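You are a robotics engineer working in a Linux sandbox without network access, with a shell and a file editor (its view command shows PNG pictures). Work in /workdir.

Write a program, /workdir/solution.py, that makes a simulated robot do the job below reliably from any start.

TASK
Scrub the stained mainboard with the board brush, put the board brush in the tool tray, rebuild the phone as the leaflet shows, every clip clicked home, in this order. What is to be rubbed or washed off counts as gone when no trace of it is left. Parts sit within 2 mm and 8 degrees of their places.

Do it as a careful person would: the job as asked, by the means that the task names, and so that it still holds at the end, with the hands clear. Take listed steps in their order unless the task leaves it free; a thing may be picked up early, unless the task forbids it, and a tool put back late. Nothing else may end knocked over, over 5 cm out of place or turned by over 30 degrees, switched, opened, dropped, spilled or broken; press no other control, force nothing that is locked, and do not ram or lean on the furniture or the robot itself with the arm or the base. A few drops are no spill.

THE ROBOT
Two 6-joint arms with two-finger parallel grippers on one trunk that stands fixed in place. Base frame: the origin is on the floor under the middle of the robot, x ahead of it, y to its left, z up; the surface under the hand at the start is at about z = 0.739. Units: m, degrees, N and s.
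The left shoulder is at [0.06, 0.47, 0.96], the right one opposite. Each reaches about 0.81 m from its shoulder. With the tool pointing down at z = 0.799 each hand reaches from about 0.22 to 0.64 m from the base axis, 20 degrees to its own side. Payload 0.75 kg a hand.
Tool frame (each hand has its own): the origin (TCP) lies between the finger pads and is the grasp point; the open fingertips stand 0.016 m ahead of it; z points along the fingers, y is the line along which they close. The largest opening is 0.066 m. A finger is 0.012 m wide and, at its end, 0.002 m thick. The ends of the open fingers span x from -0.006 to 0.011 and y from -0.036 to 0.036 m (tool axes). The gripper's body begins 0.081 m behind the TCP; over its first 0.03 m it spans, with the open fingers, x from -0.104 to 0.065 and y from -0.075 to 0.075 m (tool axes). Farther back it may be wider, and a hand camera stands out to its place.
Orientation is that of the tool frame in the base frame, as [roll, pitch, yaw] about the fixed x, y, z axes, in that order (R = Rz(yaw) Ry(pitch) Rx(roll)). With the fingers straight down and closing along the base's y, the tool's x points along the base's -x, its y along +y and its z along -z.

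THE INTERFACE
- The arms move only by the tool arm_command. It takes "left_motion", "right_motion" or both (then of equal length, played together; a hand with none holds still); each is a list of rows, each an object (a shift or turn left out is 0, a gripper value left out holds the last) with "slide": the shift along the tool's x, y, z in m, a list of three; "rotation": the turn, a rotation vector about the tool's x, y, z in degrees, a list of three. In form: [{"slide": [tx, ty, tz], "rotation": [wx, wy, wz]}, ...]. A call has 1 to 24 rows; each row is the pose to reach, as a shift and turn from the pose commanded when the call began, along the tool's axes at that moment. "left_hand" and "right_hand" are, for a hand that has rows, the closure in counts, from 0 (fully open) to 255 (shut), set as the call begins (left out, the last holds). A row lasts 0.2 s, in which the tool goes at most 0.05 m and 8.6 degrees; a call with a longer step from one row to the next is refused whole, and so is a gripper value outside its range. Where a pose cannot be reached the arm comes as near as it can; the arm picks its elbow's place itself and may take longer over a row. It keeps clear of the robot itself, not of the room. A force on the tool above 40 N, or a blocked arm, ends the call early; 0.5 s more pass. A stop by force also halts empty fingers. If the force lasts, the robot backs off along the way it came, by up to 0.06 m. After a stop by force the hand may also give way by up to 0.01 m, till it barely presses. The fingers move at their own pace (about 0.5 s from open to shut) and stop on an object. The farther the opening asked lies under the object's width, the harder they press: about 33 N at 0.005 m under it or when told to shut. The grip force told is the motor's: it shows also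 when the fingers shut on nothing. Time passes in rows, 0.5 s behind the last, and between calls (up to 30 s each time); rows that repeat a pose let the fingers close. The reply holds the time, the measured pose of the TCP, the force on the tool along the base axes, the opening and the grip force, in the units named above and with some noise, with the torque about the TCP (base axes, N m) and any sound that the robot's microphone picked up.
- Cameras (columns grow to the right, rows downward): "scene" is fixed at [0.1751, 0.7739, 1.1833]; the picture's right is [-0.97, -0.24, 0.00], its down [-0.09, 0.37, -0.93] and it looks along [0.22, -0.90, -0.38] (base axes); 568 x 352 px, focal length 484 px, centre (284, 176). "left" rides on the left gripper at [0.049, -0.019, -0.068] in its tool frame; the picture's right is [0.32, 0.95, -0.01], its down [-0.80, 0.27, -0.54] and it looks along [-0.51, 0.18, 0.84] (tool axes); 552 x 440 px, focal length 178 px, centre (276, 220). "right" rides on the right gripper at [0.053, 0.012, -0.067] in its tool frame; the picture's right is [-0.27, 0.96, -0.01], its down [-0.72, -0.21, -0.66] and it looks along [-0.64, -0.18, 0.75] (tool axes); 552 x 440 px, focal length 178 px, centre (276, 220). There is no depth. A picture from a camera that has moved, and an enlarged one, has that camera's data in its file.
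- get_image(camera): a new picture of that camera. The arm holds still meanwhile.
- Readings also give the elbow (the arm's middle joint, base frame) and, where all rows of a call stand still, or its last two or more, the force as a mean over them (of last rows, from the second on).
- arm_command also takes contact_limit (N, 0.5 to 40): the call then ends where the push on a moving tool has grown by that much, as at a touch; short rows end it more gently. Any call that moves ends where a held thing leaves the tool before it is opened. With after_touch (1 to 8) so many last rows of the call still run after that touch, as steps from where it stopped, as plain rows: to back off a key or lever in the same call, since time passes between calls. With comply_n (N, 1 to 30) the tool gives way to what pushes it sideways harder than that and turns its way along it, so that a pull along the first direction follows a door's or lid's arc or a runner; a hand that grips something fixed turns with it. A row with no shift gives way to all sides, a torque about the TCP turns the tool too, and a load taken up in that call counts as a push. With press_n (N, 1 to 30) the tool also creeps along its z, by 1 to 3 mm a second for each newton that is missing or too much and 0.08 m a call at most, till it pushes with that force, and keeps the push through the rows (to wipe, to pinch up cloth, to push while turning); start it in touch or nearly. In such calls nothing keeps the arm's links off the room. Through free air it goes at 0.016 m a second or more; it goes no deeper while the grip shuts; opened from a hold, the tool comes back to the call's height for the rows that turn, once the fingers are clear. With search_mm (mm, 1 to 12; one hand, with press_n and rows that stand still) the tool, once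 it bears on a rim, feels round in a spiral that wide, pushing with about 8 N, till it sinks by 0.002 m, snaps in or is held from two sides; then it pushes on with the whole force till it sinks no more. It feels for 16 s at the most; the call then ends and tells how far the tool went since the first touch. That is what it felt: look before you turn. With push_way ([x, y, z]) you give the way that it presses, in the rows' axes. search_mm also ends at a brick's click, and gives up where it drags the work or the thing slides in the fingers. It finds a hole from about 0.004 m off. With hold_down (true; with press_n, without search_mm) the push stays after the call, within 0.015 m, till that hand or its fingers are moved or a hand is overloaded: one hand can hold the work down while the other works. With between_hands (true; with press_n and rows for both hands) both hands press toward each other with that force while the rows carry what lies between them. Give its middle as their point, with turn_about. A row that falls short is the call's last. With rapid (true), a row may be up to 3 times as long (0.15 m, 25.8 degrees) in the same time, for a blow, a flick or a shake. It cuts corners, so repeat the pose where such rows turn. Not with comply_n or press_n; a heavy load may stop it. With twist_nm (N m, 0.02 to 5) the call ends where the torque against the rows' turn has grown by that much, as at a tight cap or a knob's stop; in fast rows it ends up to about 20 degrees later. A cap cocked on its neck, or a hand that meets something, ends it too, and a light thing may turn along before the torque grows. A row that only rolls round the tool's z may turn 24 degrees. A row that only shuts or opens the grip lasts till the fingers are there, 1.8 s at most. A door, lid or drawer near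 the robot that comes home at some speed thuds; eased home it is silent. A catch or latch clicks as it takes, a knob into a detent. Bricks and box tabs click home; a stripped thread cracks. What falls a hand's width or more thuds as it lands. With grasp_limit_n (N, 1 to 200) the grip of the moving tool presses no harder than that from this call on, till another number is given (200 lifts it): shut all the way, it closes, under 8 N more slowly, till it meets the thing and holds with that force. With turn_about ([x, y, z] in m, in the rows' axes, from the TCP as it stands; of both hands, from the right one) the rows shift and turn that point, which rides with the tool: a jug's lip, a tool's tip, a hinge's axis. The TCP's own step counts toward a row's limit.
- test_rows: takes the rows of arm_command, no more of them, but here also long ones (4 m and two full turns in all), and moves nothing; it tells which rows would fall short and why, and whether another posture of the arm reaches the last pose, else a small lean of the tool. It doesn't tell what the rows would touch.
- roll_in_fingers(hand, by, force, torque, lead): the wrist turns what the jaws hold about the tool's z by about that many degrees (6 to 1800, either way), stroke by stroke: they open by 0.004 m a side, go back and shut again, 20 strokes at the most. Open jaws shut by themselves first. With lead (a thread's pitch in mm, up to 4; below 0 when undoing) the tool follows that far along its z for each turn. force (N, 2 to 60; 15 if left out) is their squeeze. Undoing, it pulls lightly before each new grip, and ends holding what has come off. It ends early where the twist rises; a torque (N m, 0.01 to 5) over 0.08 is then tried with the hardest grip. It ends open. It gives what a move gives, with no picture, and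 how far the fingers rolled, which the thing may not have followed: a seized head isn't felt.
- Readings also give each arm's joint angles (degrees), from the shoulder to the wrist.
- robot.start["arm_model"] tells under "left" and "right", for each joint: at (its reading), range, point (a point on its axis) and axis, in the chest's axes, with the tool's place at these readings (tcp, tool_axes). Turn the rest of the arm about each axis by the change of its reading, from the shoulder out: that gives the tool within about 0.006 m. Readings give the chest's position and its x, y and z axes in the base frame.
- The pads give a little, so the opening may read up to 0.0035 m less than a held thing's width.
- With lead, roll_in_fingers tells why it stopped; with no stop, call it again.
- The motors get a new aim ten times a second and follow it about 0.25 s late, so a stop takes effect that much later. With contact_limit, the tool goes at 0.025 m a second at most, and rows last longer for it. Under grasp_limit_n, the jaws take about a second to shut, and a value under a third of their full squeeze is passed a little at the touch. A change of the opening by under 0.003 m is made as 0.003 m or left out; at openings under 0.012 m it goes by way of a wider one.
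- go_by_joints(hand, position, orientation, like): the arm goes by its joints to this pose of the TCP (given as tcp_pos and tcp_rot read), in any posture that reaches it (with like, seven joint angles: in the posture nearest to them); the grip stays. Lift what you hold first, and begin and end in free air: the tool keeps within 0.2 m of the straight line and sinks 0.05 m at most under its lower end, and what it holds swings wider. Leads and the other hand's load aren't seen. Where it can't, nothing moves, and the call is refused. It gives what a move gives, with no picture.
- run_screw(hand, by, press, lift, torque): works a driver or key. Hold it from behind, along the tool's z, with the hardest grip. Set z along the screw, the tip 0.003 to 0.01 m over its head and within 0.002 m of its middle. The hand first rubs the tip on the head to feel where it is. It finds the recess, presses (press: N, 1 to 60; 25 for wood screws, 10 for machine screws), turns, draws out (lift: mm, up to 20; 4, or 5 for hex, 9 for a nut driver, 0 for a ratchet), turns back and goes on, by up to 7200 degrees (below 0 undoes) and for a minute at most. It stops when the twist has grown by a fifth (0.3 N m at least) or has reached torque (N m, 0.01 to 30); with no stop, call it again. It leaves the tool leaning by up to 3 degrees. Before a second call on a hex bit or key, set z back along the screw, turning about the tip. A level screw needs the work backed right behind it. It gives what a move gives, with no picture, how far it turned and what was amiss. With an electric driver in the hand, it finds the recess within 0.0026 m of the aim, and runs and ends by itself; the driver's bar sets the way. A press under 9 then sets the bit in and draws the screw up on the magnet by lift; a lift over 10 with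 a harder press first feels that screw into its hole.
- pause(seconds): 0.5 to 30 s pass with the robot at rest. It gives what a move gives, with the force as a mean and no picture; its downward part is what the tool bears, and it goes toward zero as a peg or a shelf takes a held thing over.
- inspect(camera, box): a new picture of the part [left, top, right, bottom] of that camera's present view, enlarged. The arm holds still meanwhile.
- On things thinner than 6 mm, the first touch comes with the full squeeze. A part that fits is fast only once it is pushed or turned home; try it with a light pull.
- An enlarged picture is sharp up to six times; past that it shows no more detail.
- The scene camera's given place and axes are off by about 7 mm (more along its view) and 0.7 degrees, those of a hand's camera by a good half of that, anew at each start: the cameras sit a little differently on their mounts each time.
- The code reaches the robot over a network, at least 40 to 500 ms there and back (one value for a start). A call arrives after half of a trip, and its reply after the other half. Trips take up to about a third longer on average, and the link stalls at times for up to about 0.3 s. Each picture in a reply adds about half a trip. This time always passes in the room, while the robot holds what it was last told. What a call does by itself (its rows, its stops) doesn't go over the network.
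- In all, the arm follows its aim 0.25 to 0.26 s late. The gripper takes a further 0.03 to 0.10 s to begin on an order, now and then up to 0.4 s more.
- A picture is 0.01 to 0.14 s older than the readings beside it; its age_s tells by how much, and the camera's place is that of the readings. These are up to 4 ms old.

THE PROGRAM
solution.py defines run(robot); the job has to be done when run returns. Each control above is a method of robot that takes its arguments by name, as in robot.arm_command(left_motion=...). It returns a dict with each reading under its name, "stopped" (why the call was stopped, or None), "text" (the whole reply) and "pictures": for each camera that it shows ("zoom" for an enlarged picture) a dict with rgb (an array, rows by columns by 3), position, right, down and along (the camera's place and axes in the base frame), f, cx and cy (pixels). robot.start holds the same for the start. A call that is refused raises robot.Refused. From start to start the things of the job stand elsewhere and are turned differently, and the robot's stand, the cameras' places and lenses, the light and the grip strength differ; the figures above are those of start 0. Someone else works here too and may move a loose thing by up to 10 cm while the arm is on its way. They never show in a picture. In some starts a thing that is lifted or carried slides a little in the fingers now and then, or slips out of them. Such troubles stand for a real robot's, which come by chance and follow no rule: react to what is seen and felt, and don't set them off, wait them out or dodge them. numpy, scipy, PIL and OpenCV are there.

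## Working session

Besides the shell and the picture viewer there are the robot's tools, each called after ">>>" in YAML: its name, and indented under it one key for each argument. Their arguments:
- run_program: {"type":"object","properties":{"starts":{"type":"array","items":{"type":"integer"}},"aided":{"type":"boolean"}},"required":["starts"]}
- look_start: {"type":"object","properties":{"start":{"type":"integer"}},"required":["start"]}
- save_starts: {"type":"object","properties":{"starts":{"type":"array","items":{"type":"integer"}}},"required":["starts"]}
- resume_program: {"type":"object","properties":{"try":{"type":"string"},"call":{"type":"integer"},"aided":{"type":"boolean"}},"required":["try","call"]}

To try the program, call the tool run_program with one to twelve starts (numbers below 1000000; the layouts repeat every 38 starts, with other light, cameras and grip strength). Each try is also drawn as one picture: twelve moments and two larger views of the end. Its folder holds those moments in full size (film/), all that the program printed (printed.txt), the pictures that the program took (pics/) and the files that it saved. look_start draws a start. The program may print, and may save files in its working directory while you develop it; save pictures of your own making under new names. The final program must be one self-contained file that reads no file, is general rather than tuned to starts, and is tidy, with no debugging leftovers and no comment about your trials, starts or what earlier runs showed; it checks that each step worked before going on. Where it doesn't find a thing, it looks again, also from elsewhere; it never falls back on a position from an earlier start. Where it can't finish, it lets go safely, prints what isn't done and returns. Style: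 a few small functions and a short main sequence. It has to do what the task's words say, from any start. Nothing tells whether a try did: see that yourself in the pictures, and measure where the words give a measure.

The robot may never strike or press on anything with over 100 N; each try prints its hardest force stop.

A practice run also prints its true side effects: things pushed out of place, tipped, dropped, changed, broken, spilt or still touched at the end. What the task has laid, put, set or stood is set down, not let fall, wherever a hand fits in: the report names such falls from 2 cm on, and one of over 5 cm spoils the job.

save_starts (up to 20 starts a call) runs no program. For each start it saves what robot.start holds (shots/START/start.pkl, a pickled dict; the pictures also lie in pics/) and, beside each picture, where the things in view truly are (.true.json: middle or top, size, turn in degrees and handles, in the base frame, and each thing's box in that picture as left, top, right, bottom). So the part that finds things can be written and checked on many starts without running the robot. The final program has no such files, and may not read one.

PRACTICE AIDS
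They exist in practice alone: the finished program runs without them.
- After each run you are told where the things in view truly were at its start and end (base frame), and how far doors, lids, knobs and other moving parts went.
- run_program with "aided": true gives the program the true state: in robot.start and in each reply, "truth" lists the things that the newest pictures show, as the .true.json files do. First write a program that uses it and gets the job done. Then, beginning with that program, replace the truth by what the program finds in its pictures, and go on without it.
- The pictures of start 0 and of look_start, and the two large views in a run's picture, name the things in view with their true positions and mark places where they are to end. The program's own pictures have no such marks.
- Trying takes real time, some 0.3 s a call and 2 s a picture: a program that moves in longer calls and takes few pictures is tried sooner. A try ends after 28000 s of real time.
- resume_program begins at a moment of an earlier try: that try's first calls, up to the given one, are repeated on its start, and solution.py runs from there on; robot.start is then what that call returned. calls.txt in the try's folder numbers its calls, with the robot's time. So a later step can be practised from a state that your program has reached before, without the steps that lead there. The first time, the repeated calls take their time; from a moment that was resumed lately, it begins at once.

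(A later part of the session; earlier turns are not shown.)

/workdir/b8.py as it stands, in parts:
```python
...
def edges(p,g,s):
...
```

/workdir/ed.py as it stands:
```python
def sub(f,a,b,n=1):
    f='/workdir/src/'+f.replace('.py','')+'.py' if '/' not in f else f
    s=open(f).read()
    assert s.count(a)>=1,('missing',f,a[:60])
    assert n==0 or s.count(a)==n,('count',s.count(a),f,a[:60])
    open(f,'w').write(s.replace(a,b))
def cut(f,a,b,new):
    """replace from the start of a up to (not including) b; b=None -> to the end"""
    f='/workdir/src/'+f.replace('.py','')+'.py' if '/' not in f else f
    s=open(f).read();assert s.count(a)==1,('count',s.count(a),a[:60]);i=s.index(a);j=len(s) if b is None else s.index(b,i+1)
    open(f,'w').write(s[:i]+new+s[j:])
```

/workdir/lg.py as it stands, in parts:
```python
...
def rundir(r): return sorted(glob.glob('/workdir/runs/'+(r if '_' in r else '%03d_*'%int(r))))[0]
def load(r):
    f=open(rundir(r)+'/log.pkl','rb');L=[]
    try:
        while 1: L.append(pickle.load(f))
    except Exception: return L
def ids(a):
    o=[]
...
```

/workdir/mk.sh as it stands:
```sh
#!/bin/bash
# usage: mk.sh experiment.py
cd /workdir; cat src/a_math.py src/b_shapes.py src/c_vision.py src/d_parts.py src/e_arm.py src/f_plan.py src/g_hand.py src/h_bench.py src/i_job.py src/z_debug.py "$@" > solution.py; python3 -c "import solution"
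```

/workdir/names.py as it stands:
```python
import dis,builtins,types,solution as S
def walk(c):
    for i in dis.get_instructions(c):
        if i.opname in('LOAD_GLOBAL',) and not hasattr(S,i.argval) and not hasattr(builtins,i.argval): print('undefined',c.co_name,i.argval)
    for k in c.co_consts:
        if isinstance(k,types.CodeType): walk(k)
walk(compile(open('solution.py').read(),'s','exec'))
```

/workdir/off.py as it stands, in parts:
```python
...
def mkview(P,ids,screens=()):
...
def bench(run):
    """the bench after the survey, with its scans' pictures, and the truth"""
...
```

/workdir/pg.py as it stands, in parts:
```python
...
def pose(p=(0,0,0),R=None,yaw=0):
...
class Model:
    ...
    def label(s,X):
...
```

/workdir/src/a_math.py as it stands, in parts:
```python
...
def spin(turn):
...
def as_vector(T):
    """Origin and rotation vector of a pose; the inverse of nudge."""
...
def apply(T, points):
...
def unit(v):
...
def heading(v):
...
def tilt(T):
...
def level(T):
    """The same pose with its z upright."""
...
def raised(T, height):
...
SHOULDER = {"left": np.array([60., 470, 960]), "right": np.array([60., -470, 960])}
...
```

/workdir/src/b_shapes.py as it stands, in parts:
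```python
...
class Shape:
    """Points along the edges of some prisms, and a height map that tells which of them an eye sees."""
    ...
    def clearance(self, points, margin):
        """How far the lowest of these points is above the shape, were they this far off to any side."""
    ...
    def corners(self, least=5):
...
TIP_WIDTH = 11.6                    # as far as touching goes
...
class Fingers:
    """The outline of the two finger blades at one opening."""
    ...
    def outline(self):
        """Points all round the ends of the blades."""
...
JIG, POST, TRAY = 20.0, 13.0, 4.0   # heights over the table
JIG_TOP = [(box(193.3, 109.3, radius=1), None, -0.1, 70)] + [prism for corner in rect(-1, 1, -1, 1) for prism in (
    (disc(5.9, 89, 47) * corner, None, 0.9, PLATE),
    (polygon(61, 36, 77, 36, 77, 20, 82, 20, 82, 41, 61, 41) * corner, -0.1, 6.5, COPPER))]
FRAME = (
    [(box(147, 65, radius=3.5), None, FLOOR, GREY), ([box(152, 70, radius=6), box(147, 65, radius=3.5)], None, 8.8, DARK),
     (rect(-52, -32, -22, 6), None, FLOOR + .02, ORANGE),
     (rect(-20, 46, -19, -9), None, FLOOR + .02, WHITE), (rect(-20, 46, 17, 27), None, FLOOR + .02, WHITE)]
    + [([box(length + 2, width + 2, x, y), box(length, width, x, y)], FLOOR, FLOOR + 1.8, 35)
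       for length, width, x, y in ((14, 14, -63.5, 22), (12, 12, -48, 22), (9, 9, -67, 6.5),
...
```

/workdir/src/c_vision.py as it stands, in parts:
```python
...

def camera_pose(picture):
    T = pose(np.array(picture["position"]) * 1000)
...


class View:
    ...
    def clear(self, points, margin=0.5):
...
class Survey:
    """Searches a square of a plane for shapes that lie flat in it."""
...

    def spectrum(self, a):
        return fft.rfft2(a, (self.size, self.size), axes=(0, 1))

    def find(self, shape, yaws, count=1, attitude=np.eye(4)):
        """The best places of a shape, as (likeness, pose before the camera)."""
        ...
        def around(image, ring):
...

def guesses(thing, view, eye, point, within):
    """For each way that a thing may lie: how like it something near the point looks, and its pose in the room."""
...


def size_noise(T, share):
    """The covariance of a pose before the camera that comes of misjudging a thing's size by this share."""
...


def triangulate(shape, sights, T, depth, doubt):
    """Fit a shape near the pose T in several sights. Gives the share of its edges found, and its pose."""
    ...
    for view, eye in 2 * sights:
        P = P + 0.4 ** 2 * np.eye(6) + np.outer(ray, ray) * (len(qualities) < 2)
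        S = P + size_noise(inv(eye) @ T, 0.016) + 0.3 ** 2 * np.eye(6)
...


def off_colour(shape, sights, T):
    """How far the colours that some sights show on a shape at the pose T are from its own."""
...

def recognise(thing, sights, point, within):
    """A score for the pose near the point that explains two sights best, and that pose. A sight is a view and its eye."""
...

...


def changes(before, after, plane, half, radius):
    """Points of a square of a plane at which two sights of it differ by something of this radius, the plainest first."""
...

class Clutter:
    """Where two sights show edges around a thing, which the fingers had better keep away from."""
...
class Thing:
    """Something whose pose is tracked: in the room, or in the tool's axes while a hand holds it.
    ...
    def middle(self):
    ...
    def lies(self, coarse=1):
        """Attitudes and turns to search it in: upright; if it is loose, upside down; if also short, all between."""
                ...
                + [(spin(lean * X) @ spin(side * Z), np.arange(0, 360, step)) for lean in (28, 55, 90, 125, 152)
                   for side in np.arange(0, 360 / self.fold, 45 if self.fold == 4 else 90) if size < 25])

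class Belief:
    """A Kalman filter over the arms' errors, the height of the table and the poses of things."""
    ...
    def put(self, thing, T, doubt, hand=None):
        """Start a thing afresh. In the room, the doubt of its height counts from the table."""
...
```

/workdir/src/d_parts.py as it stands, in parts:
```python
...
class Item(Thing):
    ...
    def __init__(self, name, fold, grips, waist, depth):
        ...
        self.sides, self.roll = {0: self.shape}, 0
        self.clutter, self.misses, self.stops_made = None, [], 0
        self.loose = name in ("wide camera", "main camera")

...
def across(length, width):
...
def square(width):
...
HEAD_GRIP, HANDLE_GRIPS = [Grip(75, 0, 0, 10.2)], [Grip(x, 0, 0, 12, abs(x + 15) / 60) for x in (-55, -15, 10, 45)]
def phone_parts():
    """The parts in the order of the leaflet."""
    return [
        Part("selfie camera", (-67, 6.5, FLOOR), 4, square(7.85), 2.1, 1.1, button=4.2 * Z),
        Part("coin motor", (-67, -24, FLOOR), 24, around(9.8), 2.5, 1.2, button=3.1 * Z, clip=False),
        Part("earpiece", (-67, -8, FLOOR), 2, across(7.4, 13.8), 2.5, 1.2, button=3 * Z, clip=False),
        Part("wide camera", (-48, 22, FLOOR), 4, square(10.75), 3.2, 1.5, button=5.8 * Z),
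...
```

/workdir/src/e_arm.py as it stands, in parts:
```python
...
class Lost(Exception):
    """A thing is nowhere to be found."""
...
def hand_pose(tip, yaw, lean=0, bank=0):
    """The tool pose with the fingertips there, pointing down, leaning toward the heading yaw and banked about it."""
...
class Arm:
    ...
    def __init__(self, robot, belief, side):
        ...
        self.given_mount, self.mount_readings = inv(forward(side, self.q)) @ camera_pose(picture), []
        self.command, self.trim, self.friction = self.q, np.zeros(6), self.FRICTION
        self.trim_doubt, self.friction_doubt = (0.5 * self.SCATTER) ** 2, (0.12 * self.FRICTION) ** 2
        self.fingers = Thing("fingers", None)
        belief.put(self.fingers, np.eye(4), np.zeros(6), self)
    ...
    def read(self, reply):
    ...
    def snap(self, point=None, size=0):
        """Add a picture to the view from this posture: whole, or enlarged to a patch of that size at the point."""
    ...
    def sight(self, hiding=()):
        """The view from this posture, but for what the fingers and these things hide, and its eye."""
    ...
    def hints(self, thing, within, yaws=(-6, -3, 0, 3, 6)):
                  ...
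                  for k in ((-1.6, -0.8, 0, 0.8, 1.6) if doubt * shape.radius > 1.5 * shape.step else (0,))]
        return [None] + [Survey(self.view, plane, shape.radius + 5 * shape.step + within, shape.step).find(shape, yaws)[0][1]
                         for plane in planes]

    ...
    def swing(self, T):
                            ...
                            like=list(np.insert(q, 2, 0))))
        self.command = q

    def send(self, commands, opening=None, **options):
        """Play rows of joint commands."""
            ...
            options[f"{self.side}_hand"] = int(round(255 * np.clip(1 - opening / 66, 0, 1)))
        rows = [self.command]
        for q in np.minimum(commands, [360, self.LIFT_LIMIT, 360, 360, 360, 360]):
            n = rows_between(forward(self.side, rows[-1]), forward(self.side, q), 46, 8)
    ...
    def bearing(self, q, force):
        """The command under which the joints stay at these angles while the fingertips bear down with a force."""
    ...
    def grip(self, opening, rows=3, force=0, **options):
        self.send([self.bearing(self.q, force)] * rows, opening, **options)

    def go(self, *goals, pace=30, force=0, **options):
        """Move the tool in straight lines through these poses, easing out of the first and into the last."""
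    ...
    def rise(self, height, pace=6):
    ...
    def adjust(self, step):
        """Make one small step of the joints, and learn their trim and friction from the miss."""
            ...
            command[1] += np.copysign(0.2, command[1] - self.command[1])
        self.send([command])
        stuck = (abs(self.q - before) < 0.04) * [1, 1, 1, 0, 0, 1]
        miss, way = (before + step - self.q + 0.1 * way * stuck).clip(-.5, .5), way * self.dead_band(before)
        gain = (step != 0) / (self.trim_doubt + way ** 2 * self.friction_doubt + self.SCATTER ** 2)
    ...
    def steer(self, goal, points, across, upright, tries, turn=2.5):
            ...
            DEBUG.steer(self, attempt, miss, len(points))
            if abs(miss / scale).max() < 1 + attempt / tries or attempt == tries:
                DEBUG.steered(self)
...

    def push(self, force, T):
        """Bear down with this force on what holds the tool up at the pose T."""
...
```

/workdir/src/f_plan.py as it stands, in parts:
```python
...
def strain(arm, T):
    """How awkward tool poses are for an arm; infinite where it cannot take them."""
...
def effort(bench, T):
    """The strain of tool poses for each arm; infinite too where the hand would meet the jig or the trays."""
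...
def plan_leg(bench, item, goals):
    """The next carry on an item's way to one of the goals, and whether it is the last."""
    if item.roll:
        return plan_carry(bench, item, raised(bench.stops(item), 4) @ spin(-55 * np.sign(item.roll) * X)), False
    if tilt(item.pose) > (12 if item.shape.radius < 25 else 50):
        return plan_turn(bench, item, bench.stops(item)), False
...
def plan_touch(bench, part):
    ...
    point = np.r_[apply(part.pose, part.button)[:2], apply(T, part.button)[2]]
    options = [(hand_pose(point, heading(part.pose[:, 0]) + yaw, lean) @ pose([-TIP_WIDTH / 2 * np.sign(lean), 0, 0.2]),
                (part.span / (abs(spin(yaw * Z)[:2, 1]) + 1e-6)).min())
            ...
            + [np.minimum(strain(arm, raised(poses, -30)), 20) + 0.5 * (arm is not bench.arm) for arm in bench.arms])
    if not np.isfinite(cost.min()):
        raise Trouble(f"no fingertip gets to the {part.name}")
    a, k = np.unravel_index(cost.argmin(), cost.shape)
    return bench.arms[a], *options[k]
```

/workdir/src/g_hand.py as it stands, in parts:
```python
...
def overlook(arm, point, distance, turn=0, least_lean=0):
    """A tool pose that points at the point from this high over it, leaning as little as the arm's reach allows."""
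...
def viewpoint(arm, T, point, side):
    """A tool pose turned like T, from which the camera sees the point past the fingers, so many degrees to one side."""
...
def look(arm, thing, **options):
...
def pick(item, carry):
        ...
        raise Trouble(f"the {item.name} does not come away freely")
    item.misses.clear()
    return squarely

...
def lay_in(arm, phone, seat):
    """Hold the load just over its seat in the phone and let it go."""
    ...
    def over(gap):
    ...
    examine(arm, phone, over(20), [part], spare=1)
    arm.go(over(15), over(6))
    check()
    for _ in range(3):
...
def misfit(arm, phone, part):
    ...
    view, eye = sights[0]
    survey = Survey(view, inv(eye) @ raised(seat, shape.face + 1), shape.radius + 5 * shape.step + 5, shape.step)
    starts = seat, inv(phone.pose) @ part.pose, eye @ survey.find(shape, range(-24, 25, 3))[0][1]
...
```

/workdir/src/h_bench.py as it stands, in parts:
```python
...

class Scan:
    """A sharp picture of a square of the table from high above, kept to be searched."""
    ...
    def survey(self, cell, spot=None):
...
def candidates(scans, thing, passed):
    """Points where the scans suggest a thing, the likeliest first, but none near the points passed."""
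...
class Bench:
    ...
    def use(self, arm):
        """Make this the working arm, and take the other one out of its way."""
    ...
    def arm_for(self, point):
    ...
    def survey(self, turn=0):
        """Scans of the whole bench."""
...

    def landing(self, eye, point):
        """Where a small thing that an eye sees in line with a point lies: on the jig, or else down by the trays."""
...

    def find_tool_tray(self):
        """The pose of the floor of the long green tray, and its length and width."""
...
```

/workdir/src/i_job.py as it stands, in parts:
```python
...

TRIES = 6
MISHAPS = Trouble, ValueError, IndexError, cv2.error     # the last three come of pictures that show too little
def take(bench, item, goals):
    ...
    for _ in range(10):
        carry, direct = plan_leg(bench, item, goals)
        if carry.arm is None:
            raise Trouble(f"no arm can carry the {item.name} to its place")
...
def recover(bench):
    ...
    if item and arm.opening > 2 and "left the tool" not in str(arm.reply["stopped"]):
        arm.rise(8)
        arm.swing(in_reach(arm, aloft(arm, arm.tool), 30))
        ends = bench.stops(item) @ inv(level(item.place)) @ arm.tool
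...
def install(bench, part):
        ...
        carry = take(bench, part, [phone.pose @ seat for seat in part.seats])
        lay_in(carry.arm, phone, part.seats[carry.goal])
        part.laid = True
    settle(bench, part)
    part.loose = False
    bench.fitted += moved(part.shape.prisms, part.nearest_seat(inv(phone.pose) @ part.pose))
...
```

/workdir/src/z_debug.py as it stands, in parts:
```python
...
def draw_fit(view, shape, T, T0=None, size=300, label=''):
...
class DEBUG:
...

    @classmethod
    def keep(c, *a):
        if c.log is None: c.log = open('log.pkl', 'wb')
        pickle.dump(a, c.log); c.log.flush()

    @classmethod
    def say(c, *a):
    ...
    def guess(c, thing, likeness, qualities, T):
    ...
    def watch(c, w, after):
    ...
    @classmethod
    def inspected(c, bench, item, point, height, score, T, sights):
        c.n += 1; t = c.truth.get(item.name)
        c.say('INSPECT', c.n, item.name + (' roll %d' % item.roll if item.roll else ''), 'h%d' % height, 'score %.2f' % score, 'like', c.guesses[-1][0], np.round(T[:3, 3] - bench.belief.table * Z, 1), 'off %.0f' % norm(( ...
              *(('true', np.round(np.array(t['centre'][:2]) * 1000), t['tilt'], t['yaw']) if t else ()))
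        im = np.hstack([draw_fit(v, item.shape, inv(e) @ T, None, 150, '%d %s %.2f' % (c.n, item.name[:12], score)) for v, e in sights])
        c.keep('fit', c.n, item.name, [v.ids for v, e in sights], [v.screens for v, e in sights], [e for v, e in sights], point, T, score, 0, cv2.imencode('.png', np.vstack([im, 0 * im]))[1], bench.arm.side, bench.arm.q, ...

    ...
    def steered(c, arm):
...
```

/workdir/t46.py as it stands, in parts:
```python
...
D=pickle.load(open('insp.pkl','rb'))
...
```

```bash
cd /workdir; grep -l "recognise" t*.py b*.py f*.py a*.py m*.py; cat > /tmp/e.py <<'E'
import sys;sys.path.insert(0,'/workdir')
from ed import *
# ---- arm
sub('e_arm','''        self.command, self.trim, self.friction = self.q, np.zeros(6), self.FRICTION
''','''        self.command, self.trim, self.friction = self.q, np.zeros(6), self.FRICTION
        self.steady = False     # whether the command lets the heavy joints rest; else they may creep on
''')
sub('e_arm','''        rows = [self.command]
''','''        rows, self.steady = [self.command], self.steady and np.array_equal(commands[-1], self.command)
''')
sub('e_arm','''        self.command = q

''','''        self.command, self.steady = q, False

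''')
sub('e_arm','''        self.send([self.bearing(self.q, force)] * rows, opening, **options)''',
'''        self.send([self.command if self.steady and not force else self.bearing(self.q, force)] * rows, opening, **options)''')
sub('e_arm','''        self.send([command])
        stuck''','''        self.send([command])
        self.steady = not step[:3].any()
        stuck''')
cut('e_arm','            if abs(miss / scale).max() < 1 + attempt / tries','    def push','''            near = abs(miss / scale).max() < 1 + attempt / tries
            if near and self.steady or attempt == tries:
                DEBUG.steered(self)
                return near
            self.adjust(self.best_step(A / scale[:, None], miss / scale, near or attempt == tries - 1))

    @staticmethod
    def best_step(A, miss, wrist_only):
        """The step that removes the miss with the fewest of the three heavy joints, which stay put when unused."""
        for heavy in ((0, 0, 0), (0, 1, 0), (0, 0, 1), (1, 0, 0), (0, 1, 1), (1, 1, 0), (1, 1, 1)):
            used = A * [*heavy, 1, 1, 1]
            step = np.linalg.solve(used.T @ used + 0.3 * np.eye(6), used.T @ miss)
            if wrist_only or abs(A @ step - miss).max() < 0.85 - 0.15 * sum(heavy):
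                break
        return step

''')
# ---- parts
sub('d_parts','square(7.85), 2.1, 1.1,','square(7.85), 1.9, 1.4,')
sub('d_parts','around(9.8), 2.5, 1.2,','around(9.8), 2.3, 1.4,')
sub('d_parts','across(7.4, 13.8), 2.5, 1.2,','across(7.4, 13.8), 2.3, 1.4,')
sub('d_parts','''        self.clutter, self.misses, self.stops_made = None, [], 0
''','''        self.clutter, self.stops_made = None, 0
        # since it was last lifted: the grasps tried, the places it was taken to be in, and those where something changed
        self.misses, self.sightings, self.traces = [], [], []
''')
sub('g_hand','''    item.misses.clear()
''','''    item.misses, item.sightings, item.traces = [], [], []
''')
# ---- touch: square to an oblong span
cut('f_plan','    options = [(hand_pose(point, heading(part.pose[:, 0]) + yaw','    if not np.isfinite(cost.min())','''    yaws, leans = np.transpose(list(product(range(0, 360, 15), (-20, -12, 12, 16, 20, 25, 30, 35, 40, 45, 50))))
    poses = np.array([hand_pose(point, heading(part.pose[:, 0]) + yaw, lean) @ pose([-TIP_WIDTH / 2 * np.sign(lean), 0, 0.2])
                      for yaw, lean in zip(yaws, leans)])
    openings = [(part.span / (abs(spin(yaw * Z)[:2, 1]) + 1e-6)).min() for yaw in yaws]
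    room = np.array([bench.phone.shape.clearance(apply(inv(bench.phone.pose) @ G, Fingers(opening).outline()[::3]), 1.5)
                     for G, opening in zip(poses, openings)])
    twisting = (yaws % 90 > 0) * np.ptp(part.span)
    cost = (effort(bench, poses) + 3 * np.minimum(room - 0.3, 0) ** 2 + twisting
            + [np.minimum(strain(arm, raised(poses, -30)), 20) + 0.5 * (arm is not bench.arm) for arm in bench.arms])
''')
sub('f_plan','return bench.arms[a], *options[k]','return bench.arms[a], poses[k], openings[k]')
sub('f_plan','    if item.roll:\n','    if item.roll and item.grips is HEAD_GRIP:\n')
# ---- recognise
cut('c_vision','def guesses(','def size_noise','''def facing(point, eye):
    """The plane through a point that lies square to an eye's view of it."""
    ray = unit(eye[:3, 3] - point)
    return pose(point, np.degrees(np.arccos(ray[2])) * unit(np.cross(Z, ray)))


def guesses(thing, view, eye, point, within):
    """For each way that a thing may lie: how like it something near the point looks, and its pose in the room."""
    flat, square_on = (Survey.near(view, inv(eye) @ plane, thing.shape, within) for plane in (pose(point), facing(point, eye)))
    found = [(flat if tilt(attitude) % 180 == 0 else square_on).find(thing.shape, yaws, 1, attitude)[0]
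             for attitude, yaws in thing.lies()]
    return [(likeness, eye @ T) for likeness, T in found]


def resemblance(shape, sights, T):
    """How like a shape at the pose T some sights look."""
    planes = [facing(apply(T, shape.face * Z), eye) for _, eye in sights]
    return np.mean([Survey.near(view, inv(eye) @ plane, shape, 1.5).find(shape, [0], 1, spin(as_vector(inv(plane) @ T)[3:]))[0][0]
                    for (view, eye), plane in zip(sights, planes)])


''')
sub('c_vision','''    def spectrum(self, a):''','''    @classmethod
    def near(cls, view, plane, shape, within):
        """A survey just large enough to find a shape within so many mm of the plane's origin."""
        return cls(view, plane, shape.radius + 5 * shape.step + within, shape.step)

    def spectrum(self, a):''')
sub('e_arm','''        return [None] + [Survey(self.view, plane, shape.radius + 5 * shape.step + within, shape.step).find(shape, yaws)[0][1]
                         for plane in planes]''','''        return [None] + [Survey.near(self.view, plane, shape, within).find(shape, yaws)[0][1] for plane in planes]''')
sub('g_hand','Survey(view, inv(eye) @ raised(seat, shape.face + 1), shape.radius + 5 * shape.step + 5, shape.step)','Survey.near(view, inv(eye) @ raised(seat, shape.face + 1), shape, 5)')
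cut('c_vision','def recognise(','def changes','''def recognise(thing, sights, point, within, unlikely):
    """A score for the pose near the point that explains pairs of sights best, and that pose.

    A sight is a view and its eye; the function unlikely tells what else speaks against a pose.
    """
    def judge(likeness, order, T, depth):
        quality, T = triangulate(shape, order, T, depth, np.r_[.7, .7, .7, [10, 10, 6] / (1 + thing.roughness[3:])])
        DEBUG.guess(thing, likeness, quality, T)
        if thing.small:
            likeness = 0.7 * resemblance(shape, sights, T) + 0.3 * quality - off_colour(shape, sights, T)
        return likeness + quality - unlikely(apply(T, shape.hull)), T

    def evidence(result):
        score, T = result
        shown, usual = (len(shape.edges(eye)[0]) for eye in ((inv(T) @ sights[0][1])[:3, 3], np.array([20, 30, 150])))
        return score - 0.3 * max(0, 1 - shown / usual) - 0.1 * (tilt(T) > 60)

    shape, found = thing.shape, []
    for k in range(0, len(sights), 2):
        eyes = np.array([eye[:3, 3] for _, eye in sights[k:k + 2]])
        for pair in zip(*(guesses(thing, *sight, point, within) for sight in sights[k:k + 2])):
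            rays = [apply(T, shape.face * Z) for _, T in pair] - eyes
            stretch, gap = np.linalg.lstsq(rays.T * [1, -1], eyes[1] - eyes[0], rcond=None)[:2]
            cross = gap.sum() < 2.5 ** 2 and abs(stretch - 1).max() < 0.25
            found += [(likeness, [sights[i ^ (k + n)] for i in range(len(sights))], pose(cross * (stretch[n] - 1) * rays[n]) @ T,
                       3.5 if cross else 8) for n, (likeness, T) in enumerate(pair)]
    found.sort(key=lambda guess: (round(tilt(guess[2])) % 180 > 0, -guess[0]))
    best = max((judge(*guess) for guess in found[:1 + 4 * len(sights)]), key=evidence)
    return max([best] + [judge(0, sights, best[1] @ spin(yaw * Z), 2) for yaw in range(15, 90, 15) if thing.fold == 4], key=first)


''')
E
python3 /tmp/e.py; ./mk.sh
```

```text
t10.py
t15.py
t17.py
```

```bash
cd /workdir; cat > /tmp/e.py <<'E'
import sys;sys.path.insert(0,'/workdir')
from ed import *
sub('c_vision','''        P = P + 0.4 ** 2 * np.eye(6) +''','''        P = P + (0.4 if len(sights) < 4 else 0.7) ** 2 * np.eye(6) +''')
cut('h_bench','    def landing(','    def find_tool_tray','''    def surface(self, points):
        """How high over the table the jig, or what is in the phone, comes up under these points."""
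        points, shape = apply(inv(self.phone.pose), points), self.phone.shape
        return (JIG + shape.tops[shape.label(points)].clip(0)) * (abs(points[..., :2]) < [97, 55]).all(-1)

    def unlikely(self, hull, doubt):
        """What speaks against a thing at these points: that it would stick in what is under it, or float over that."""
        surface = self.surface(hull)
        gap = np.percentile(hull[:, 2] - self.belief.table - surface, 10)
        return 0.06 * max(0, -gap - doubt, gap - doubt - (2 if surface.all() else JIG))

    def landing(self, eye, point):
        """Where a small thing that an eye sees in line with a point lies: on the jig, or else down by the trays."""
        high, low = (eye + (point - eye) * (self.belief.table + height - eye[2]) / (point - eye)[2]
                     for height in (JIG + 7, TRAY + 2))
        return high if self.surface(high) else low

    def leads(self, item):
        """Where to look for an item: lists of points, the score that it takes there, and how far off they may be."""
        if item.pose is None:
            yield candidates(self.scans, item, self.emptied)[:5], 1.1, ROUGHLY
        else:
            last = np.r_[item.middle[:2], max(item.middle[2], self.belief.table + self.surface(item.middle) + 2)]
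            yield [last], 1.1, 20
            if self.watch and self.watch.item is item:
                self.use(self.watch.arm)
                item.traces += [self.landing(self.arm.eye[:3, 3], point) for point in self.watch.changes()]
                self.watch = None
            yield item.traces, 0.8, 5 + item.shape.radius / 3
            for turn in (0, 70):
                yield candidates([Scan(self.arm_for(last), last, 240, turn)], item, [])[:3], 1.1, ROUGHLY
            yield [last], 0.85, 20
        item.loose = True
        for turn in (25, -25):
            yield candidates(self.survey(turn), item, [])[:7], 1.05, ROUGHLY

    def sights(self, item, point, height, turn=0):
        """Two sights of a point, from either side."""
        arm, sights = self.arm_for(point), []
        for side in (-17, 17):
            travel(arm, viewpoint(arm, overlook(arm, point, height, turn), point, side), opening=66)
            arm.snap(point, 2 * item.shape.radius + 65)
            sights.append(arm.sight())
        return sights

    def make_out(self, item, sights, point, within):
        """The best fit of an item near a point, on whichever side it may lie."""
        doubt, findings = norm(sights[0][1][:3, 3] - point) / 45, []
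        for roll in item.sides if item.loose else [0]:
            item.shape = item.sides[roll]
            findings.append(Finding(*recognise(item, sights, point, within, lambda hull: self.unlikely(hull, doubt)), roll, sights))
        return max(findings, key=first)

    def inspect(self, item, point, within):
        """Look closely for an item near a point: first from high up if that is a rough one, and all round if in doubt."""
        height = 45 + item.shape.radius
        if within == ROUGHLY:
            found = self.make_out(item, self.sights(item, point, 280), point, within)
            DEBUG.inspected(self, item, point, 280, found)
            if found.score < 0.8:
                return found._replace(score=0)
            point = apply(found.pose, item.shape.face * Z)
        found = self.make_out(item, self.sights(item, point, height), point, within)
        DEBUG.inspected(self, item, point, height, found)
        if item.small and 0.7 < found.score < 1.25 + 0.2 * (tilt(found.pose) > 20):
            found = self.make_out(item, found.sights + self.sights(item, point, height, 100), point, within)
            DEBUG.inspected(self, item, point, height, found)
            rivals = [part for part in self.parts if part.small and part is not item and within > 12 and found.score > 0.85]
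            if any(self.make_out(rival, found.sights, found.pose[:3, 3], 3).score > found.score for rival in rivals):
                DEBUG.say("RIVAL")
                return found._replace(score=0)
        letdowns = sum(norm(found.pose[:2, 3] - place) < 5 for place in item.sightings)
        return found._replace(score=found.score - 0.1 * min(letdowns, 2))

    def locate(self, item):
        """Find an item and measure how it lies."""
        for points, least, within in self.leads(item):
            best = Finding(0, None, 0, [])
            for point in points:
                if best.score < least + 0.2 and min(norm((point - shoulder)[:2]) for shoulder in SHOULDER.values()) < 770:
                    best = max(best, self.inspect(item, point, within), key=first)
            if best.score > least:
                T, item.roll, item.shape = best.pose, best.roll, item.sides[best.roll]
                slope = min(np.ptp(apply(T, item.shape.corners())[:, 2]) - 1, T[2, 3] - self.belief.table)
                flat = tilt(T) < 20 and slope < item.shape.radius / 20
                self.belief.put(item, level(T) if flat else T, [1.5, 1.5, 1.5, *[0.2 if flat else 3] * 2, 2])
                item.clutter = Clutter(item, best.sights)
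                self.emptied.append(item.middle)
                return
        raise Lost(f"the {item.name} is nowhere to be seen")

''')
sub('h_bench','''class Scan:''','''ROUGHLY = 21     # how far off a scan may place a thing
Finding = namedtuple("Finding", "score pose roll sights")


class Scan:''')
sub('i_job','''        carry, direct = plan_leg(bench, item, goals)
''','''        item.sightings.append(item.pose[:2, 3])
        carry, direct = plan_leg(bench, item, goals)
''')
sub('i_job','TRIES = 6','TRIES = 8')
sub('g_hand','''    arm.go(over(15), over(6))
''','''    part.laid = True
    arm.go(over(15), over(6))
''')
sub('i_job','''        lay_in(carry.arm, phone, part.seats[carry.goal])
        part.laid = True
''','''        lay_in(carry.arm, phone, part.seats[carry.goal])
''')
sub('i_job','''        arm.rise(8)
''','''        item.laid = False
        arm.rise(8)
''')
# debug
cut('z_debug','    def inspected(','        c.say(','''    def inspected(c, bench, item, point, height, found):
        c.n += 1; t = c.truth.get(item.name); score, T, roll, sights = found; item.shape = item.sides[roll]
''')
sub('z_debug',"""(' roll %d' % item.roll if item.roll else ''), 'h%d' % height, 'score %.2f' % score, 'like', c.guesses[-1][0],""","""(' roll %d' % roll if roll else ''), 'h%d' % height, 'score %.2f' % score, 'like', len(sights),""")
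sub('z_debug',"""        im = np.hstack([draw_fit(v, item.shape, inv(e) @ T, None, 150, '%d %s %.2f' % (c.n, item.name[:12], score)) for v, e in sights])
""","""        im = [draw_fit(v, item.shape, inv(e) @ T, None, 150, '%d %s %.2f' % (c.n, item.name[:12], score)) for v, e in sights]
        im += [0 * im[0]] * (4 - len(im)); im = np.vstack([np.hstack(im[:2]), np.hstack(im[2:])])
""")
sub('z_debug',"np.vstack([im, 0 * im]))[1]","im)[1]")
sub('z_debug',"""        if c.log is None: c.log = open('log.pkl', 'wb')
""","""        if c.log is None or c.log.tell() > 3.5e7: c.log = open('log%05d.pkl' % c.npic, 'wb')
""")
sub('/workdir/lg.py',"""    f=open(rundir(r)+'/log.pkl','rb');L=[]
    try:
        while 1: L.append(pickle.load(f))
    except Exception: return L
""","""    L=[]
    for n in sorted(glob.glob(rundir(r)+'/log*.pkl')):
        f=open(n,'rb')
        try:
            while 1: L.append(pickle.load(f))
        except Exception: pass
    return L
""")
E
python3 /tmp/e.py; ./mk.sh; python3 names.py; cat t17.py; echo; cat t15.py
```

```text
"""replay all inspections of runs, with rivals -> pickle"""
from off import *
import sys,re
DEBUG.say=lambda *a:0
def cases(run):
    L,P,F=views(run);txt={int(l.split()[3]):l for l in open(lg.rundir(run)+'/log.txt') if 'INSPECT' in l}
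    for n,f in F.items():
        if f[-1]=='inspect':
            m=re.search(r'true \[(.*?)\] (\d+)',txt[n]);tp=np.array(m[1].split(),float) if m else np.full(2,9999.)
            yield n,f[2],[(mkview(P,i,s),e) for i,s,e in zip(f[3],f[4],f[5])],f[6],'h280' in txt[n],tp,int(m[2]) if m else -1,P[f[3][0][0]][11],float(txt[n].split('score')[1].split()[0])
def items():
    d={p.name:p for p in phone_parts()};d['board brush']=Item("board brush", 1, HEAD_GRIP, 11, 5);return d
if __name__=='__main__':
    I=items()
    for run in sys.argv[1:]:
        out=[];seen=set()
        for n,name,S,pt,high,tp,tt,table,old in cases(run):
            if not I[name].small: continue
            pos=norm(pt[:2]-tp)<22+I[name].shape.radius/4
            rivals=[p for p in I.values() if p.small and I[name].small and pos and p.name!=name and (name,high) not in seen]
            if pos: seen.add((name,high))
            for p in [I[name]]+rivals:
                sc,T=recognise(p,S,pt,20);g=DEBUG.guesses[-1]
                out.append(dict(run=run,n=n,name=p.name,on=name if pos else '-',high=high,score=sc,like=g[0],q=float(g[1]),T=T,tilt=tilt(T),tt=tt,foot=apply(T,p.shape.hull)[:,2].min()-table,old=old))
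        pickle.dump(out,open('/tmp/rec_%s.pkl'%run,'wb'))

"""replay the inspections of runs: t15.py RUN [name filter]"""
from off import *
import sys
DEBUG.say=lambda *a:0
def replay(run,flt='',only=None):
    L,P,F=views(run);b,_=DEBUG.restore(None,sorted(glob.glob(lg.rundir(run)+'/ck*.pkl'))[-1])
    parts={p.name:p for p in phone_parts()};txt={int(l.split()[3]):l for l in open(lg.rundir(run)+'/log.txt') if 'INSPECT' in l}
    for n,f in F.items():
        if f[-1]=='inspect' and flt in f[2] and f[2] in parts and (not only or n in only):
            sights=[(mkview(P,i,s),e) for i,s,e in zip(f[3],f[4],f[5])];t=time.time()
            sc,T=recognise(parts[f[2]],sights,f[6],20)
            print(n,f[2],txt[n].split(' score')[0][-4:],'%.2f'%sc,np.round(T[:3,3]-b.belief.table*Z,1),'tilt %.0f'%tilt(T),txt[n].split('true')[-1].strip()[:30],'%.1fs'%(time.time()-t))
if __name__=='__main__': replay(sys.argv[1],*sys.argv[2:3])
```

```bash
cd /workdir; cat t10.py; cat > t49.py <<'E'
from t46 import *
import time
def fake(e):
    b=object.__new__(Bench);b.phone=Thing('p',Shape(JIG_TOP+FRAME));b.phone.pose=e['phone'];b.belief=Belief(e['table']);b.parts=phone_parts();return b
if __name__=='__main__':
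  b=fake(D[0]);parts={p.name:p for p in b.parts}
  for k in range(int(sys.argv[1]),len(D),2):
    e=D[k]
    if e['name'] not in parts: continue
    b.phone.pose=e['phone'];b.belief.state[0]=e['table'];p=parts[e['name']];p.loose=True;t=time.time()
    f=b.make_out(p,sights(e),e['point'],20)
    print(k,p.name[:8],'%.2f>%.2f'%(e['score'],f.score),'t%d>%d/%d'%(tilt(e['T']),tilt(f.pose),e['truth']['tilt']),'e%d'%norm((f.pose[:3,3]-e['centre'])[:2]),end=' | ')
E
export OMP_NUM_THREADS=1 OPENBLAS_NUM_THREADS=1; (timeout 200 python3 -u t49.py 0 > /tmp/o0 2>&1 & timeout 200 python3 -u t49.py 1 > /tmp/o1 2>&1; wait); cat /tmp/o0 /tmp/o1
```

```text
from off import *
import re,sys
from mont import mont
ims=[];parts={p.name:p for p in phone_parts()}
for s in map(int,sys.argv[1:]):
    r='030_start%d'%s;b,P,sc,tr=bench(r)
    for m in re.finditer(r'\] (\w+ camera) pics to (\d+) (\d+)',open(lg.rundir(r)+'/log.txt').read()):
        S=[(mkview(P,[i]),P[i][8]) for i in (int(m[2])-1,int(m[2]))];p=parts[m[1]];t0=time.time()
        pt=np.r_[np.array(tr[m[1]]['centre'][:2])*1000,b.belief.table+10]
        sc,T=recognise(p,S,pt,15);g=DEBUG.guesses[-1];t0=time.time()-t0
        o=parts['wide camera' if m[1][0]=='m' else 'main camera'];so=recognise(o,S,pt,15)[0]
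        print(s,m[1][0],m[3],'score %.2f'%sc,g[0],g[1],'tilt',g[2],'low %.1f'%(apply(T,p.shape.points)[:,2].min()-b.belief.table),'other %.2f'%so,'%.1fs'%t0)
        for v,e in S: ims.append(draw_fit(v,p.shape,inv(e)@T,None,160,'%d %s %d'%(s,m[3],g[2])))
cv2.imwrite('v/a.png',mont(ims,10,1))
0 camera b 1.83>1.83 t0>0/0 e2 | 2 camera b 1.43>1.43 t6>6/7 e1 | 4 camera b 1.01>0.77 t118>118/19 e66 | 6 camera b 1.28>1.37 t94>115/19 e189 | 8 camera b 1.12>1.12 t99>100/19 e197 | 10 camera b 1.30>1.16 t116>155/19 e194 | 12 camera b 0.94>0.67 t147>100/14 e13 | 14 earpiece 1.44>1.65 t12>12/14 e91 | 16 earpiece 0.97>0.79 t116>176/90 e121 | 18 earpiece 1.66>1.71 t175>175/180 e101 | 20 earpiece 1.64>1.66 t173>175/180 e101 | 22 selfie c 1.56>1.57 t0>0/0 e2 | 24 selfie c 1.56>1.59 t179>179/180 e0 | 26 selfie c 1.49>1.45 t1>0/0 e0 | 28 selfie c 0.95>0.66 t68>5/0 e6 | 30 selfie c 0.44>0.37 t89>163/0 e219 | 32 selfie c 0.99>0.82 t113>113/0 e21 | 34 selfie c 0.60>0.64 t108>172/0 e339 | 36 selfie c 0.56>0.62 t90>92/0 e302 | 38 selfie c 0.94>0.64 t69>112/0 e27 | 40 fingerpr 1.43>1.41 t0>0/0 e0 | 42 fingerpr 1.34>1.41 t0>0/0 e1 | 44 coin mot 1.36>1.18 t3>5/0 e2 | 46 loudspea 1.57>1.57 t0>0/0 e121 | 48 loudspea 1.49>1.48 t11>11/0 e262 | 50 selfie c 1.60>1.53 t0>0/0 e19 | 52 selfie c 1.37>1.43 t0>0/0 e139 | 54 fingerpr 0.94>0.46 t38>38/0 e1 | 56 fingerpr 1.14>0.91 t43>26/0 e371 | 58 fingerpr 0.09>1.19 t66>123/0 e294 | 60 fingerpr 0.10>1.28 t55>131/0 e293 | 62 fingerpr 1.20>1.06 t119>131/0 e296 | 64 fingerpr 1.10>0.98 t76>79/0 e4 | 66 coin mot 1.19>1.09 t18>1/0 e7 | 68 fingerpr 1.56>1.32 t2>2/0 e0 | 70 camera b 1.73>1.73 t0>0/0 e1 | 72 fingerpr 1.67>1.48 t0>0/0 e3 | 74 fingerpr 1.67>1.49 t0>0/0 e1 | 76 camera b 1.83>1.83 t0>0/0 e2 | 78 fingerpr 1.67>1.47 t1>0/0 e1 | 80 camera b 1.70>1.70 t0>0/0 e0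 | 82 fingerpr 1.67>1.50 t0>0/0 e2 | 84 camera b 1.83>1.83 t0>0/0 e3 | 1 camera b 1.37>1.37 t6>6/7 e1 | 3 camera b 1.42>1.42 t6>6/7 e1 | 5 camera b 0.74>0.85 t108>172/19 e51 | 7 camera b 1.35>1.34 t100>100/19 e199 | 9 camera b 1.38>1.39 t118>118/19 e192 | 11 camera b 1.33>1.45 t119>120/19 e190 | 13 earpiece 1.64>1.80 t0>0/0 e90 | 15 earpiece 1.68>1.80 t1>1/0 e101 | 17 earpiece 1.10>1.48 t116>90/90 e97 | 19 earpiece 1.33>1.69 t90>89/90 e101 | 21 earpiece 1.69>1.81 t1>1/0 e100 | 23 selfie c 1.54>1.61 t178>175/180 e0 | 25 selfie c 1.26>1.37 t90>90/90 e2 | 27 selfie c 0.96>0.94 t66>146/0 e0 | 29 selfie c 0.80>0.78 t3>2/0 e5 | 31 selfie c 0.98>0.81 t88>113/0 e13 | 33 selfie c -0.01>0.50 t49>114/0 e275 | 35 selfie c 0.80>0.91 t110>177/0 e243 | 37 selfie c 0.97>0.76 t94>115/0 e143 | 39 fingerpr 1.68>1.47 t1>1/0 e1 | 41 fingerpr 1.48>1.34 t1>1/0 e1 | 43 fingerpr 1.15>1.10 t78>178/180 e0 | 45 loudspea 1.76>1.75 t0>0/0 e2 | 47 loudspea 1.60>1.59 t0>0/0 e163 | 49 selfie c 1.51>1.58 t0>0/0 e1 | 51 selfie c 1.43>1.45 t0>0/0 e118 | 53 fingerpr 1.62>1.38 t1>1/0 e1 | 55 fingerpr 1.05>0.64 t39>59/0 e364 | 57 fingerpr 1.08>0.54 t39>23/0 e380 | 59 fingerpr 0.08>1.24 t57>58/0 e289 | 61 fingerpr 1.06>0.49 t128>7/0 e297 | 63 fingerpr 1.29>1.16 t130>130/0 e299 | 65 coin mot 1.29>1.13 t4>3/0 e1 | 67 coin mot 1.15>1.13 t1>3/0 e110 | 69 camera b 1.79>1.79 t0>0/0 e2 | 71 fingerpr 1.56>1.34 t1>1/0 e1 | 73 fingerpr 1.58>1.48 t0>1/0 e2 | 75 camera b 1.01>0.92 t14>77/0 e568 | 77 camera b 1.60>1.56 t0>0/0 e0 | 79 camera b 1.78>1.78 t0>0/0 e5 | 81 fingerpr 1.67>1.47 t1>1/0 e2 | 83 fingerpr 1.67>1.52 t0>0/0 e0 | 85 camera b 1.77>1.77 t0>0/0 e0 | 
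```

```bash
cd /workdir; cat > t50.py <<'E'
from t49 import *
b=fake(D[0]);parts={p.name:p for p in b.parts};out=[]
for k in map(int,sys.argv[1:]):
    e=D[k];b.phone.pose=e['phone'];b.belief.state[0]=e['table'];p=parts[e['name']];p.loose=True;S=sights(e)
    f=b.make_out(p,S,e['point'],20);print(k,e['key'],p.name,'%.2f'%f.score,(f.pose[:3,3]-e['table']*Z).round(),round(tilt(f.pose)),[round(norm((f.pose[:3,3]-s)[:2])) for s in SHOULDER.values()])
    for v,eye in S: out.append(draw_fit(v,p.shape,inv(eye)@f.pose,None,200,'%d %.2f'%(k,f.score)))
tile(out,8)
E
timeout 100 python3 -u t50.py 6 9 11 58 60 63 44 65
```

```text
6 041_start1053:70 camera bezel 1.37 [461.  74.  23.] 116 [564, 676]
9 041_start1053:79 camera bezel 1.39 [460.  77.  29.] 119 [561, 678]
11 041_start1053:83 camera bezel 1.45 [461.  76.  25.] 121 [562, 677]
58 041_start1058:108 fingerprint sensor 1.19 [695. 244.   3.] 123 [673, 955]
60 041_start1058:110 fingerprint sensor 1.28 [693. 249.   5.] 131 [671, 958]
63 041_start1058:117 fingerprint sensor 1.16 [699. 252.   3.] 130 [675, 964]
44 041_start1056:103 coin motor 1.18 [495. 237.  12.] 5 [494, 830]
65 041_start1058:123 coin motor 1.13 [482. 236.  12.] 3 [482, 823]
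```

View /workdir/v/a.png

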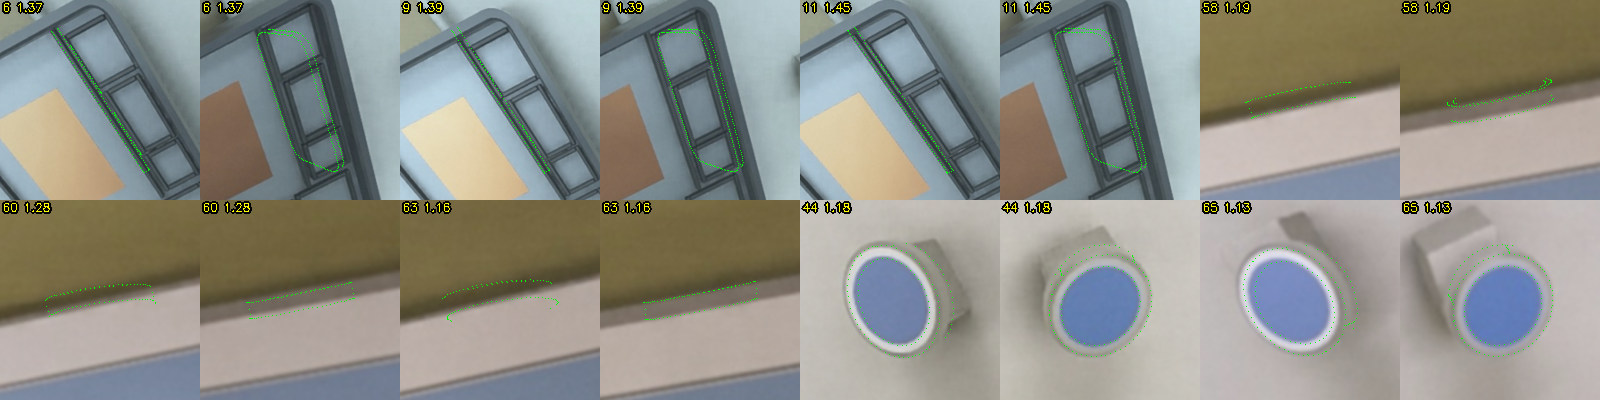

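```bash
cd /workdir; cat > /tmp/e.py <<'E'
import sys;sys.path.insert(0,'/workdir')
from ed import *
cut('c_vision','        if thing.small:\n            likeness = 0.7','    shape, found = thing.shape, []','''        if shape.radius < SHORT:
            edge_on = np.mean([max(0, 1 - 2 * abs(unit((inv(T) @ eye)[:3, 3])[2])) for _, eye in sights])
            likeness = (0.7 * resemblance(shape, sights, T) + 0.3 * quality - thing.small * off_colour(shape, sights, T)
                        - 0.5 * thing.thin * edge_on + 0.1 * (tilt(T) < 20))
        return likeness + quality - unlikely(apply(T, shape.hull)), T

    def evidence(result):
        score, T = result
        shown, usual = (len(shape.edges(eye)[0]) for eye in ((inv(T) @ sights[0][1])[:3, 3], np.array([20, 30, 150])))
        return score - 0.3 * max(0, 1 - shown / usual)

''')
sub('c_vision','if size < 25])','if size < SHORT])')
sub('c_vision','''def camera_pose(''','''SHORT = 25      # the radius up to which a thing can come to rest on its edge


def camera_pose(''')
sub('f_plan','item.shape.radius < 25','item.shape.radius < SHORT')
sub('h_bench','if item.small and 0.7 < found.score < 1.25 + 0.2 * (tilt(found.pose) > 20):','if item.shape.radius < SHORT and 0.6 < found.score < 1.2 + 0.25 * (tilt(found.pose) > 20):')
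sub('h_bench','''            rivals = [part for part in self.parts if part.small and part is not item and within > 12 and found.score > 0.85]
''','''            doubtful = item.small and within > 12 and found.score > 0.85
            rivals = [part for part in self.parts if doubtful and part.small and part is not item]
''')
E
python3 /tmp/e.py; ./mk.sh; cat > t51.py <<'E'
from off import *
import re,sys
for s in map(int,sys.argv[1:]):
    r='030_start%d'%s;b,P,sc,tr=bench(r);parts={p.name:p for p in phone_parts()};b.phone.shape=Shape(JIG_TOP+FRAME)
    for m in re.finditer(r'\] (\w+ camera) pics to (\d+) (\d+)',open(lg.rundir(r)+'/log.txt').read()):
        S=[(mkview(P,[i]),P[i][8]) for i in (int(m[2])-1,int(m[2]))];p=parts[m[1]];t0=time.time()
        pt=np.r_[np.array(tr[m[1]]['centre'][:2])*1000,b.belief.table+10]
        f=b.make_out(p,S,pt,15);o=parts['wide camera' if m[1][0]=='m' else 'main camera'];so=b.make_out(o,S,pt,15)[0]
        print(s,m[1][0],m[3],'%.2f t%d low %.1f other %.2f'%(f[0],tilt(f[1]),apply(f[1],p.shape.points)[:,2].min()-b.belief.table,so),end=' | ')
E
export OMP_NUM_THREADS=1 OPENBLAS_NUM_THREADS=1; (timeout 200 python3 -u t51.py 4 12 19 20 21 26 > /tmp/o0 2>&1 & timeout 200 python3 -u t51.py 28 29 18 9 53 71 > /tmp/o1 2>&1; wait); cat /tmp/o0 /tmp/o1; echo; timeout 100 python3 -u t50.py 6 9 11 58 60 63 44 65 1 0 46 64 43 27
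```

```text
4 m 0 1.35 t4 low 3.3 other 1.02 | 4 w 180 1.36 t175 low 3.0 other 0.86 | 12 m 0 1.39 t1 low -1.5 other 0.98 | 12 w 180 1.60 t178 low 2.3 other 0.84 | 19 m 0 1.36 t1 low 0.6 other 0.96 | 19 w 180 1.50 t179 low 0.7 other 0.49 | 20 m 0 1.40 t1 low 4.0 other 1.13 | 20 w 44 1.25 t44 low 3.6 other 0.85 | 21 m 0 1.39 t1 low 2.0 other 0.85 | 21 w 6 1.29 t7 low 7.4 other 0.94 | 26 m 47 1.16 t47 low 4.3 other 0.68 | 26 w 0 1.42 t2 low 0.4 other 0.92 | 28 m 28 1.13 t27 low 3.8 other 0.81 | 28 w 0 1.45 t1 low -0.9 other 0.86 | 29 m 0 1.43 t1 low 4.3 other 1.02 | 29 w 123 0.98 t129 low 2.6 other 0.68 | 18 m 0 1.38 t2 low 0.6 other 1.18 | 9 m 0 1.43 t1 low 3.9 other 1.16 | 9 w 0 1.57 t0 low 4.0 other 0.88 | 53 m 0 1.47 t0 low 3.7 other 1.12 | 53 w 0 1.52 t1 low -0.3 other 0.68 | 71 m 0 1.42 t0 low -0.8 other 1.18 | 71 w 0 1.63 t1 low 3.9 other 0.98 | 
6 041_start1053:70 camera bezel 1.17 [461.  80.  14.] 169 [560, 681]
9 041_start1053:79 camera bezel 1.17 [461.  80.  14.] 169 [560, 681]
11 041_start1053:83 camera bezel 1.11 [474.  78.  13.] 170 [571, 687]
58 041_start1058:108 fingerprint sensor 0.80 [695. 244.   3.] 123 [673, 955]
60 041_start1058:110 fingerprint sensor 0.86 [693. 249.   5.] 131 [671, 958]
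63 041_start1058:117 fingerprint sensor 1.07 [705. 229.  19.] 102 [689, 951]
44 041_start1056:103 coin motor 1.28 [495. 237.  12.] 5 [494, 830]
65 041_start1058:123 coin motor 1.23 [482. 236.  12.] 3 [482, 823]
1 041_start1053:51 camera bezel 1.67 [ 475. -133.   25.] 7 [732, 535]
0 041_start1053:44 camera bezel 1.92 [ 461. -396.   12.] 0 [954, 408]
46 041_start1058:59 loudspeaker 1.78 [406. 157.   0.] 1 [467, 716]
64 041_start1058:121 fingerprint sensor 0.75 [396. 223.   8.] 79 [417, 770]
43 041_start1056:101 fingerprint sensor 1.10 [500.  90.  25.] 179 [581, 712]
27 041_start1056:51 selfie camera 0.94 [513. 122.  28.] 146 [571, 745]
```

```bash
cd /workdir; timeout 100 python3 -u t50.py 6 11 63 64 >/dev/null; cp v/a.png /tmp/top.png; cat > t52.py <<'E'
from off import *
import re
out=[]
for s,n in ((29,'wide camera'),(28,'main camera'),(26,'main camera'),(71,'main camera')):
    r='030_start%d'%s;b,P,sc,tr=bench(r);parts={p.name:p for p in phone_parts()};b.phone.shape=Shape(JIG_TOP+FRAME)
    m=re.search(r'\] (%s) pics to (\d+) (\d+)'%n,open(lg.rundir(r)+'/log.txt').read())
    S=[(mkview(P,[i]),P[i][8]) for i in (int(m[2])-1,int(m[2]))];p=parts[n if s!=71 else 'wide camera']
    pt=np.r_[np.array(tr[n]['centre'][:2])*1000,b.belief.table+10];f=b.make_out(p,S,pt,15)
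    print(s,f.score,resemblance(p.shape,S,f.pose),off_colour(p.shape,S,f.pose),triangulate(p.shape,S,f.pose,1,np.ones(6))[0])
    for v,e in S: out.append(draw_fit(v,p.shape,inv(e)@f.pose,None,200,'%d'%s))
cv2.imwrite('v/a.png',np.vstack([cv2.imread('/tmp/top.png'),np.hstack(out)]))
E
timeout 100 python3 -u t52.py
```

```text
29 0.9810576077775066 0.67442745 0.0 0.4023495225868476
28 1.1294996775039996 0.55760074 0.0 0.568253467064053
26 1.1570558540484686 0.5434339 0.0 0.5971849155475315
71 1.1840628372793323 0.37721342 0.0 0.46753160636043045
```

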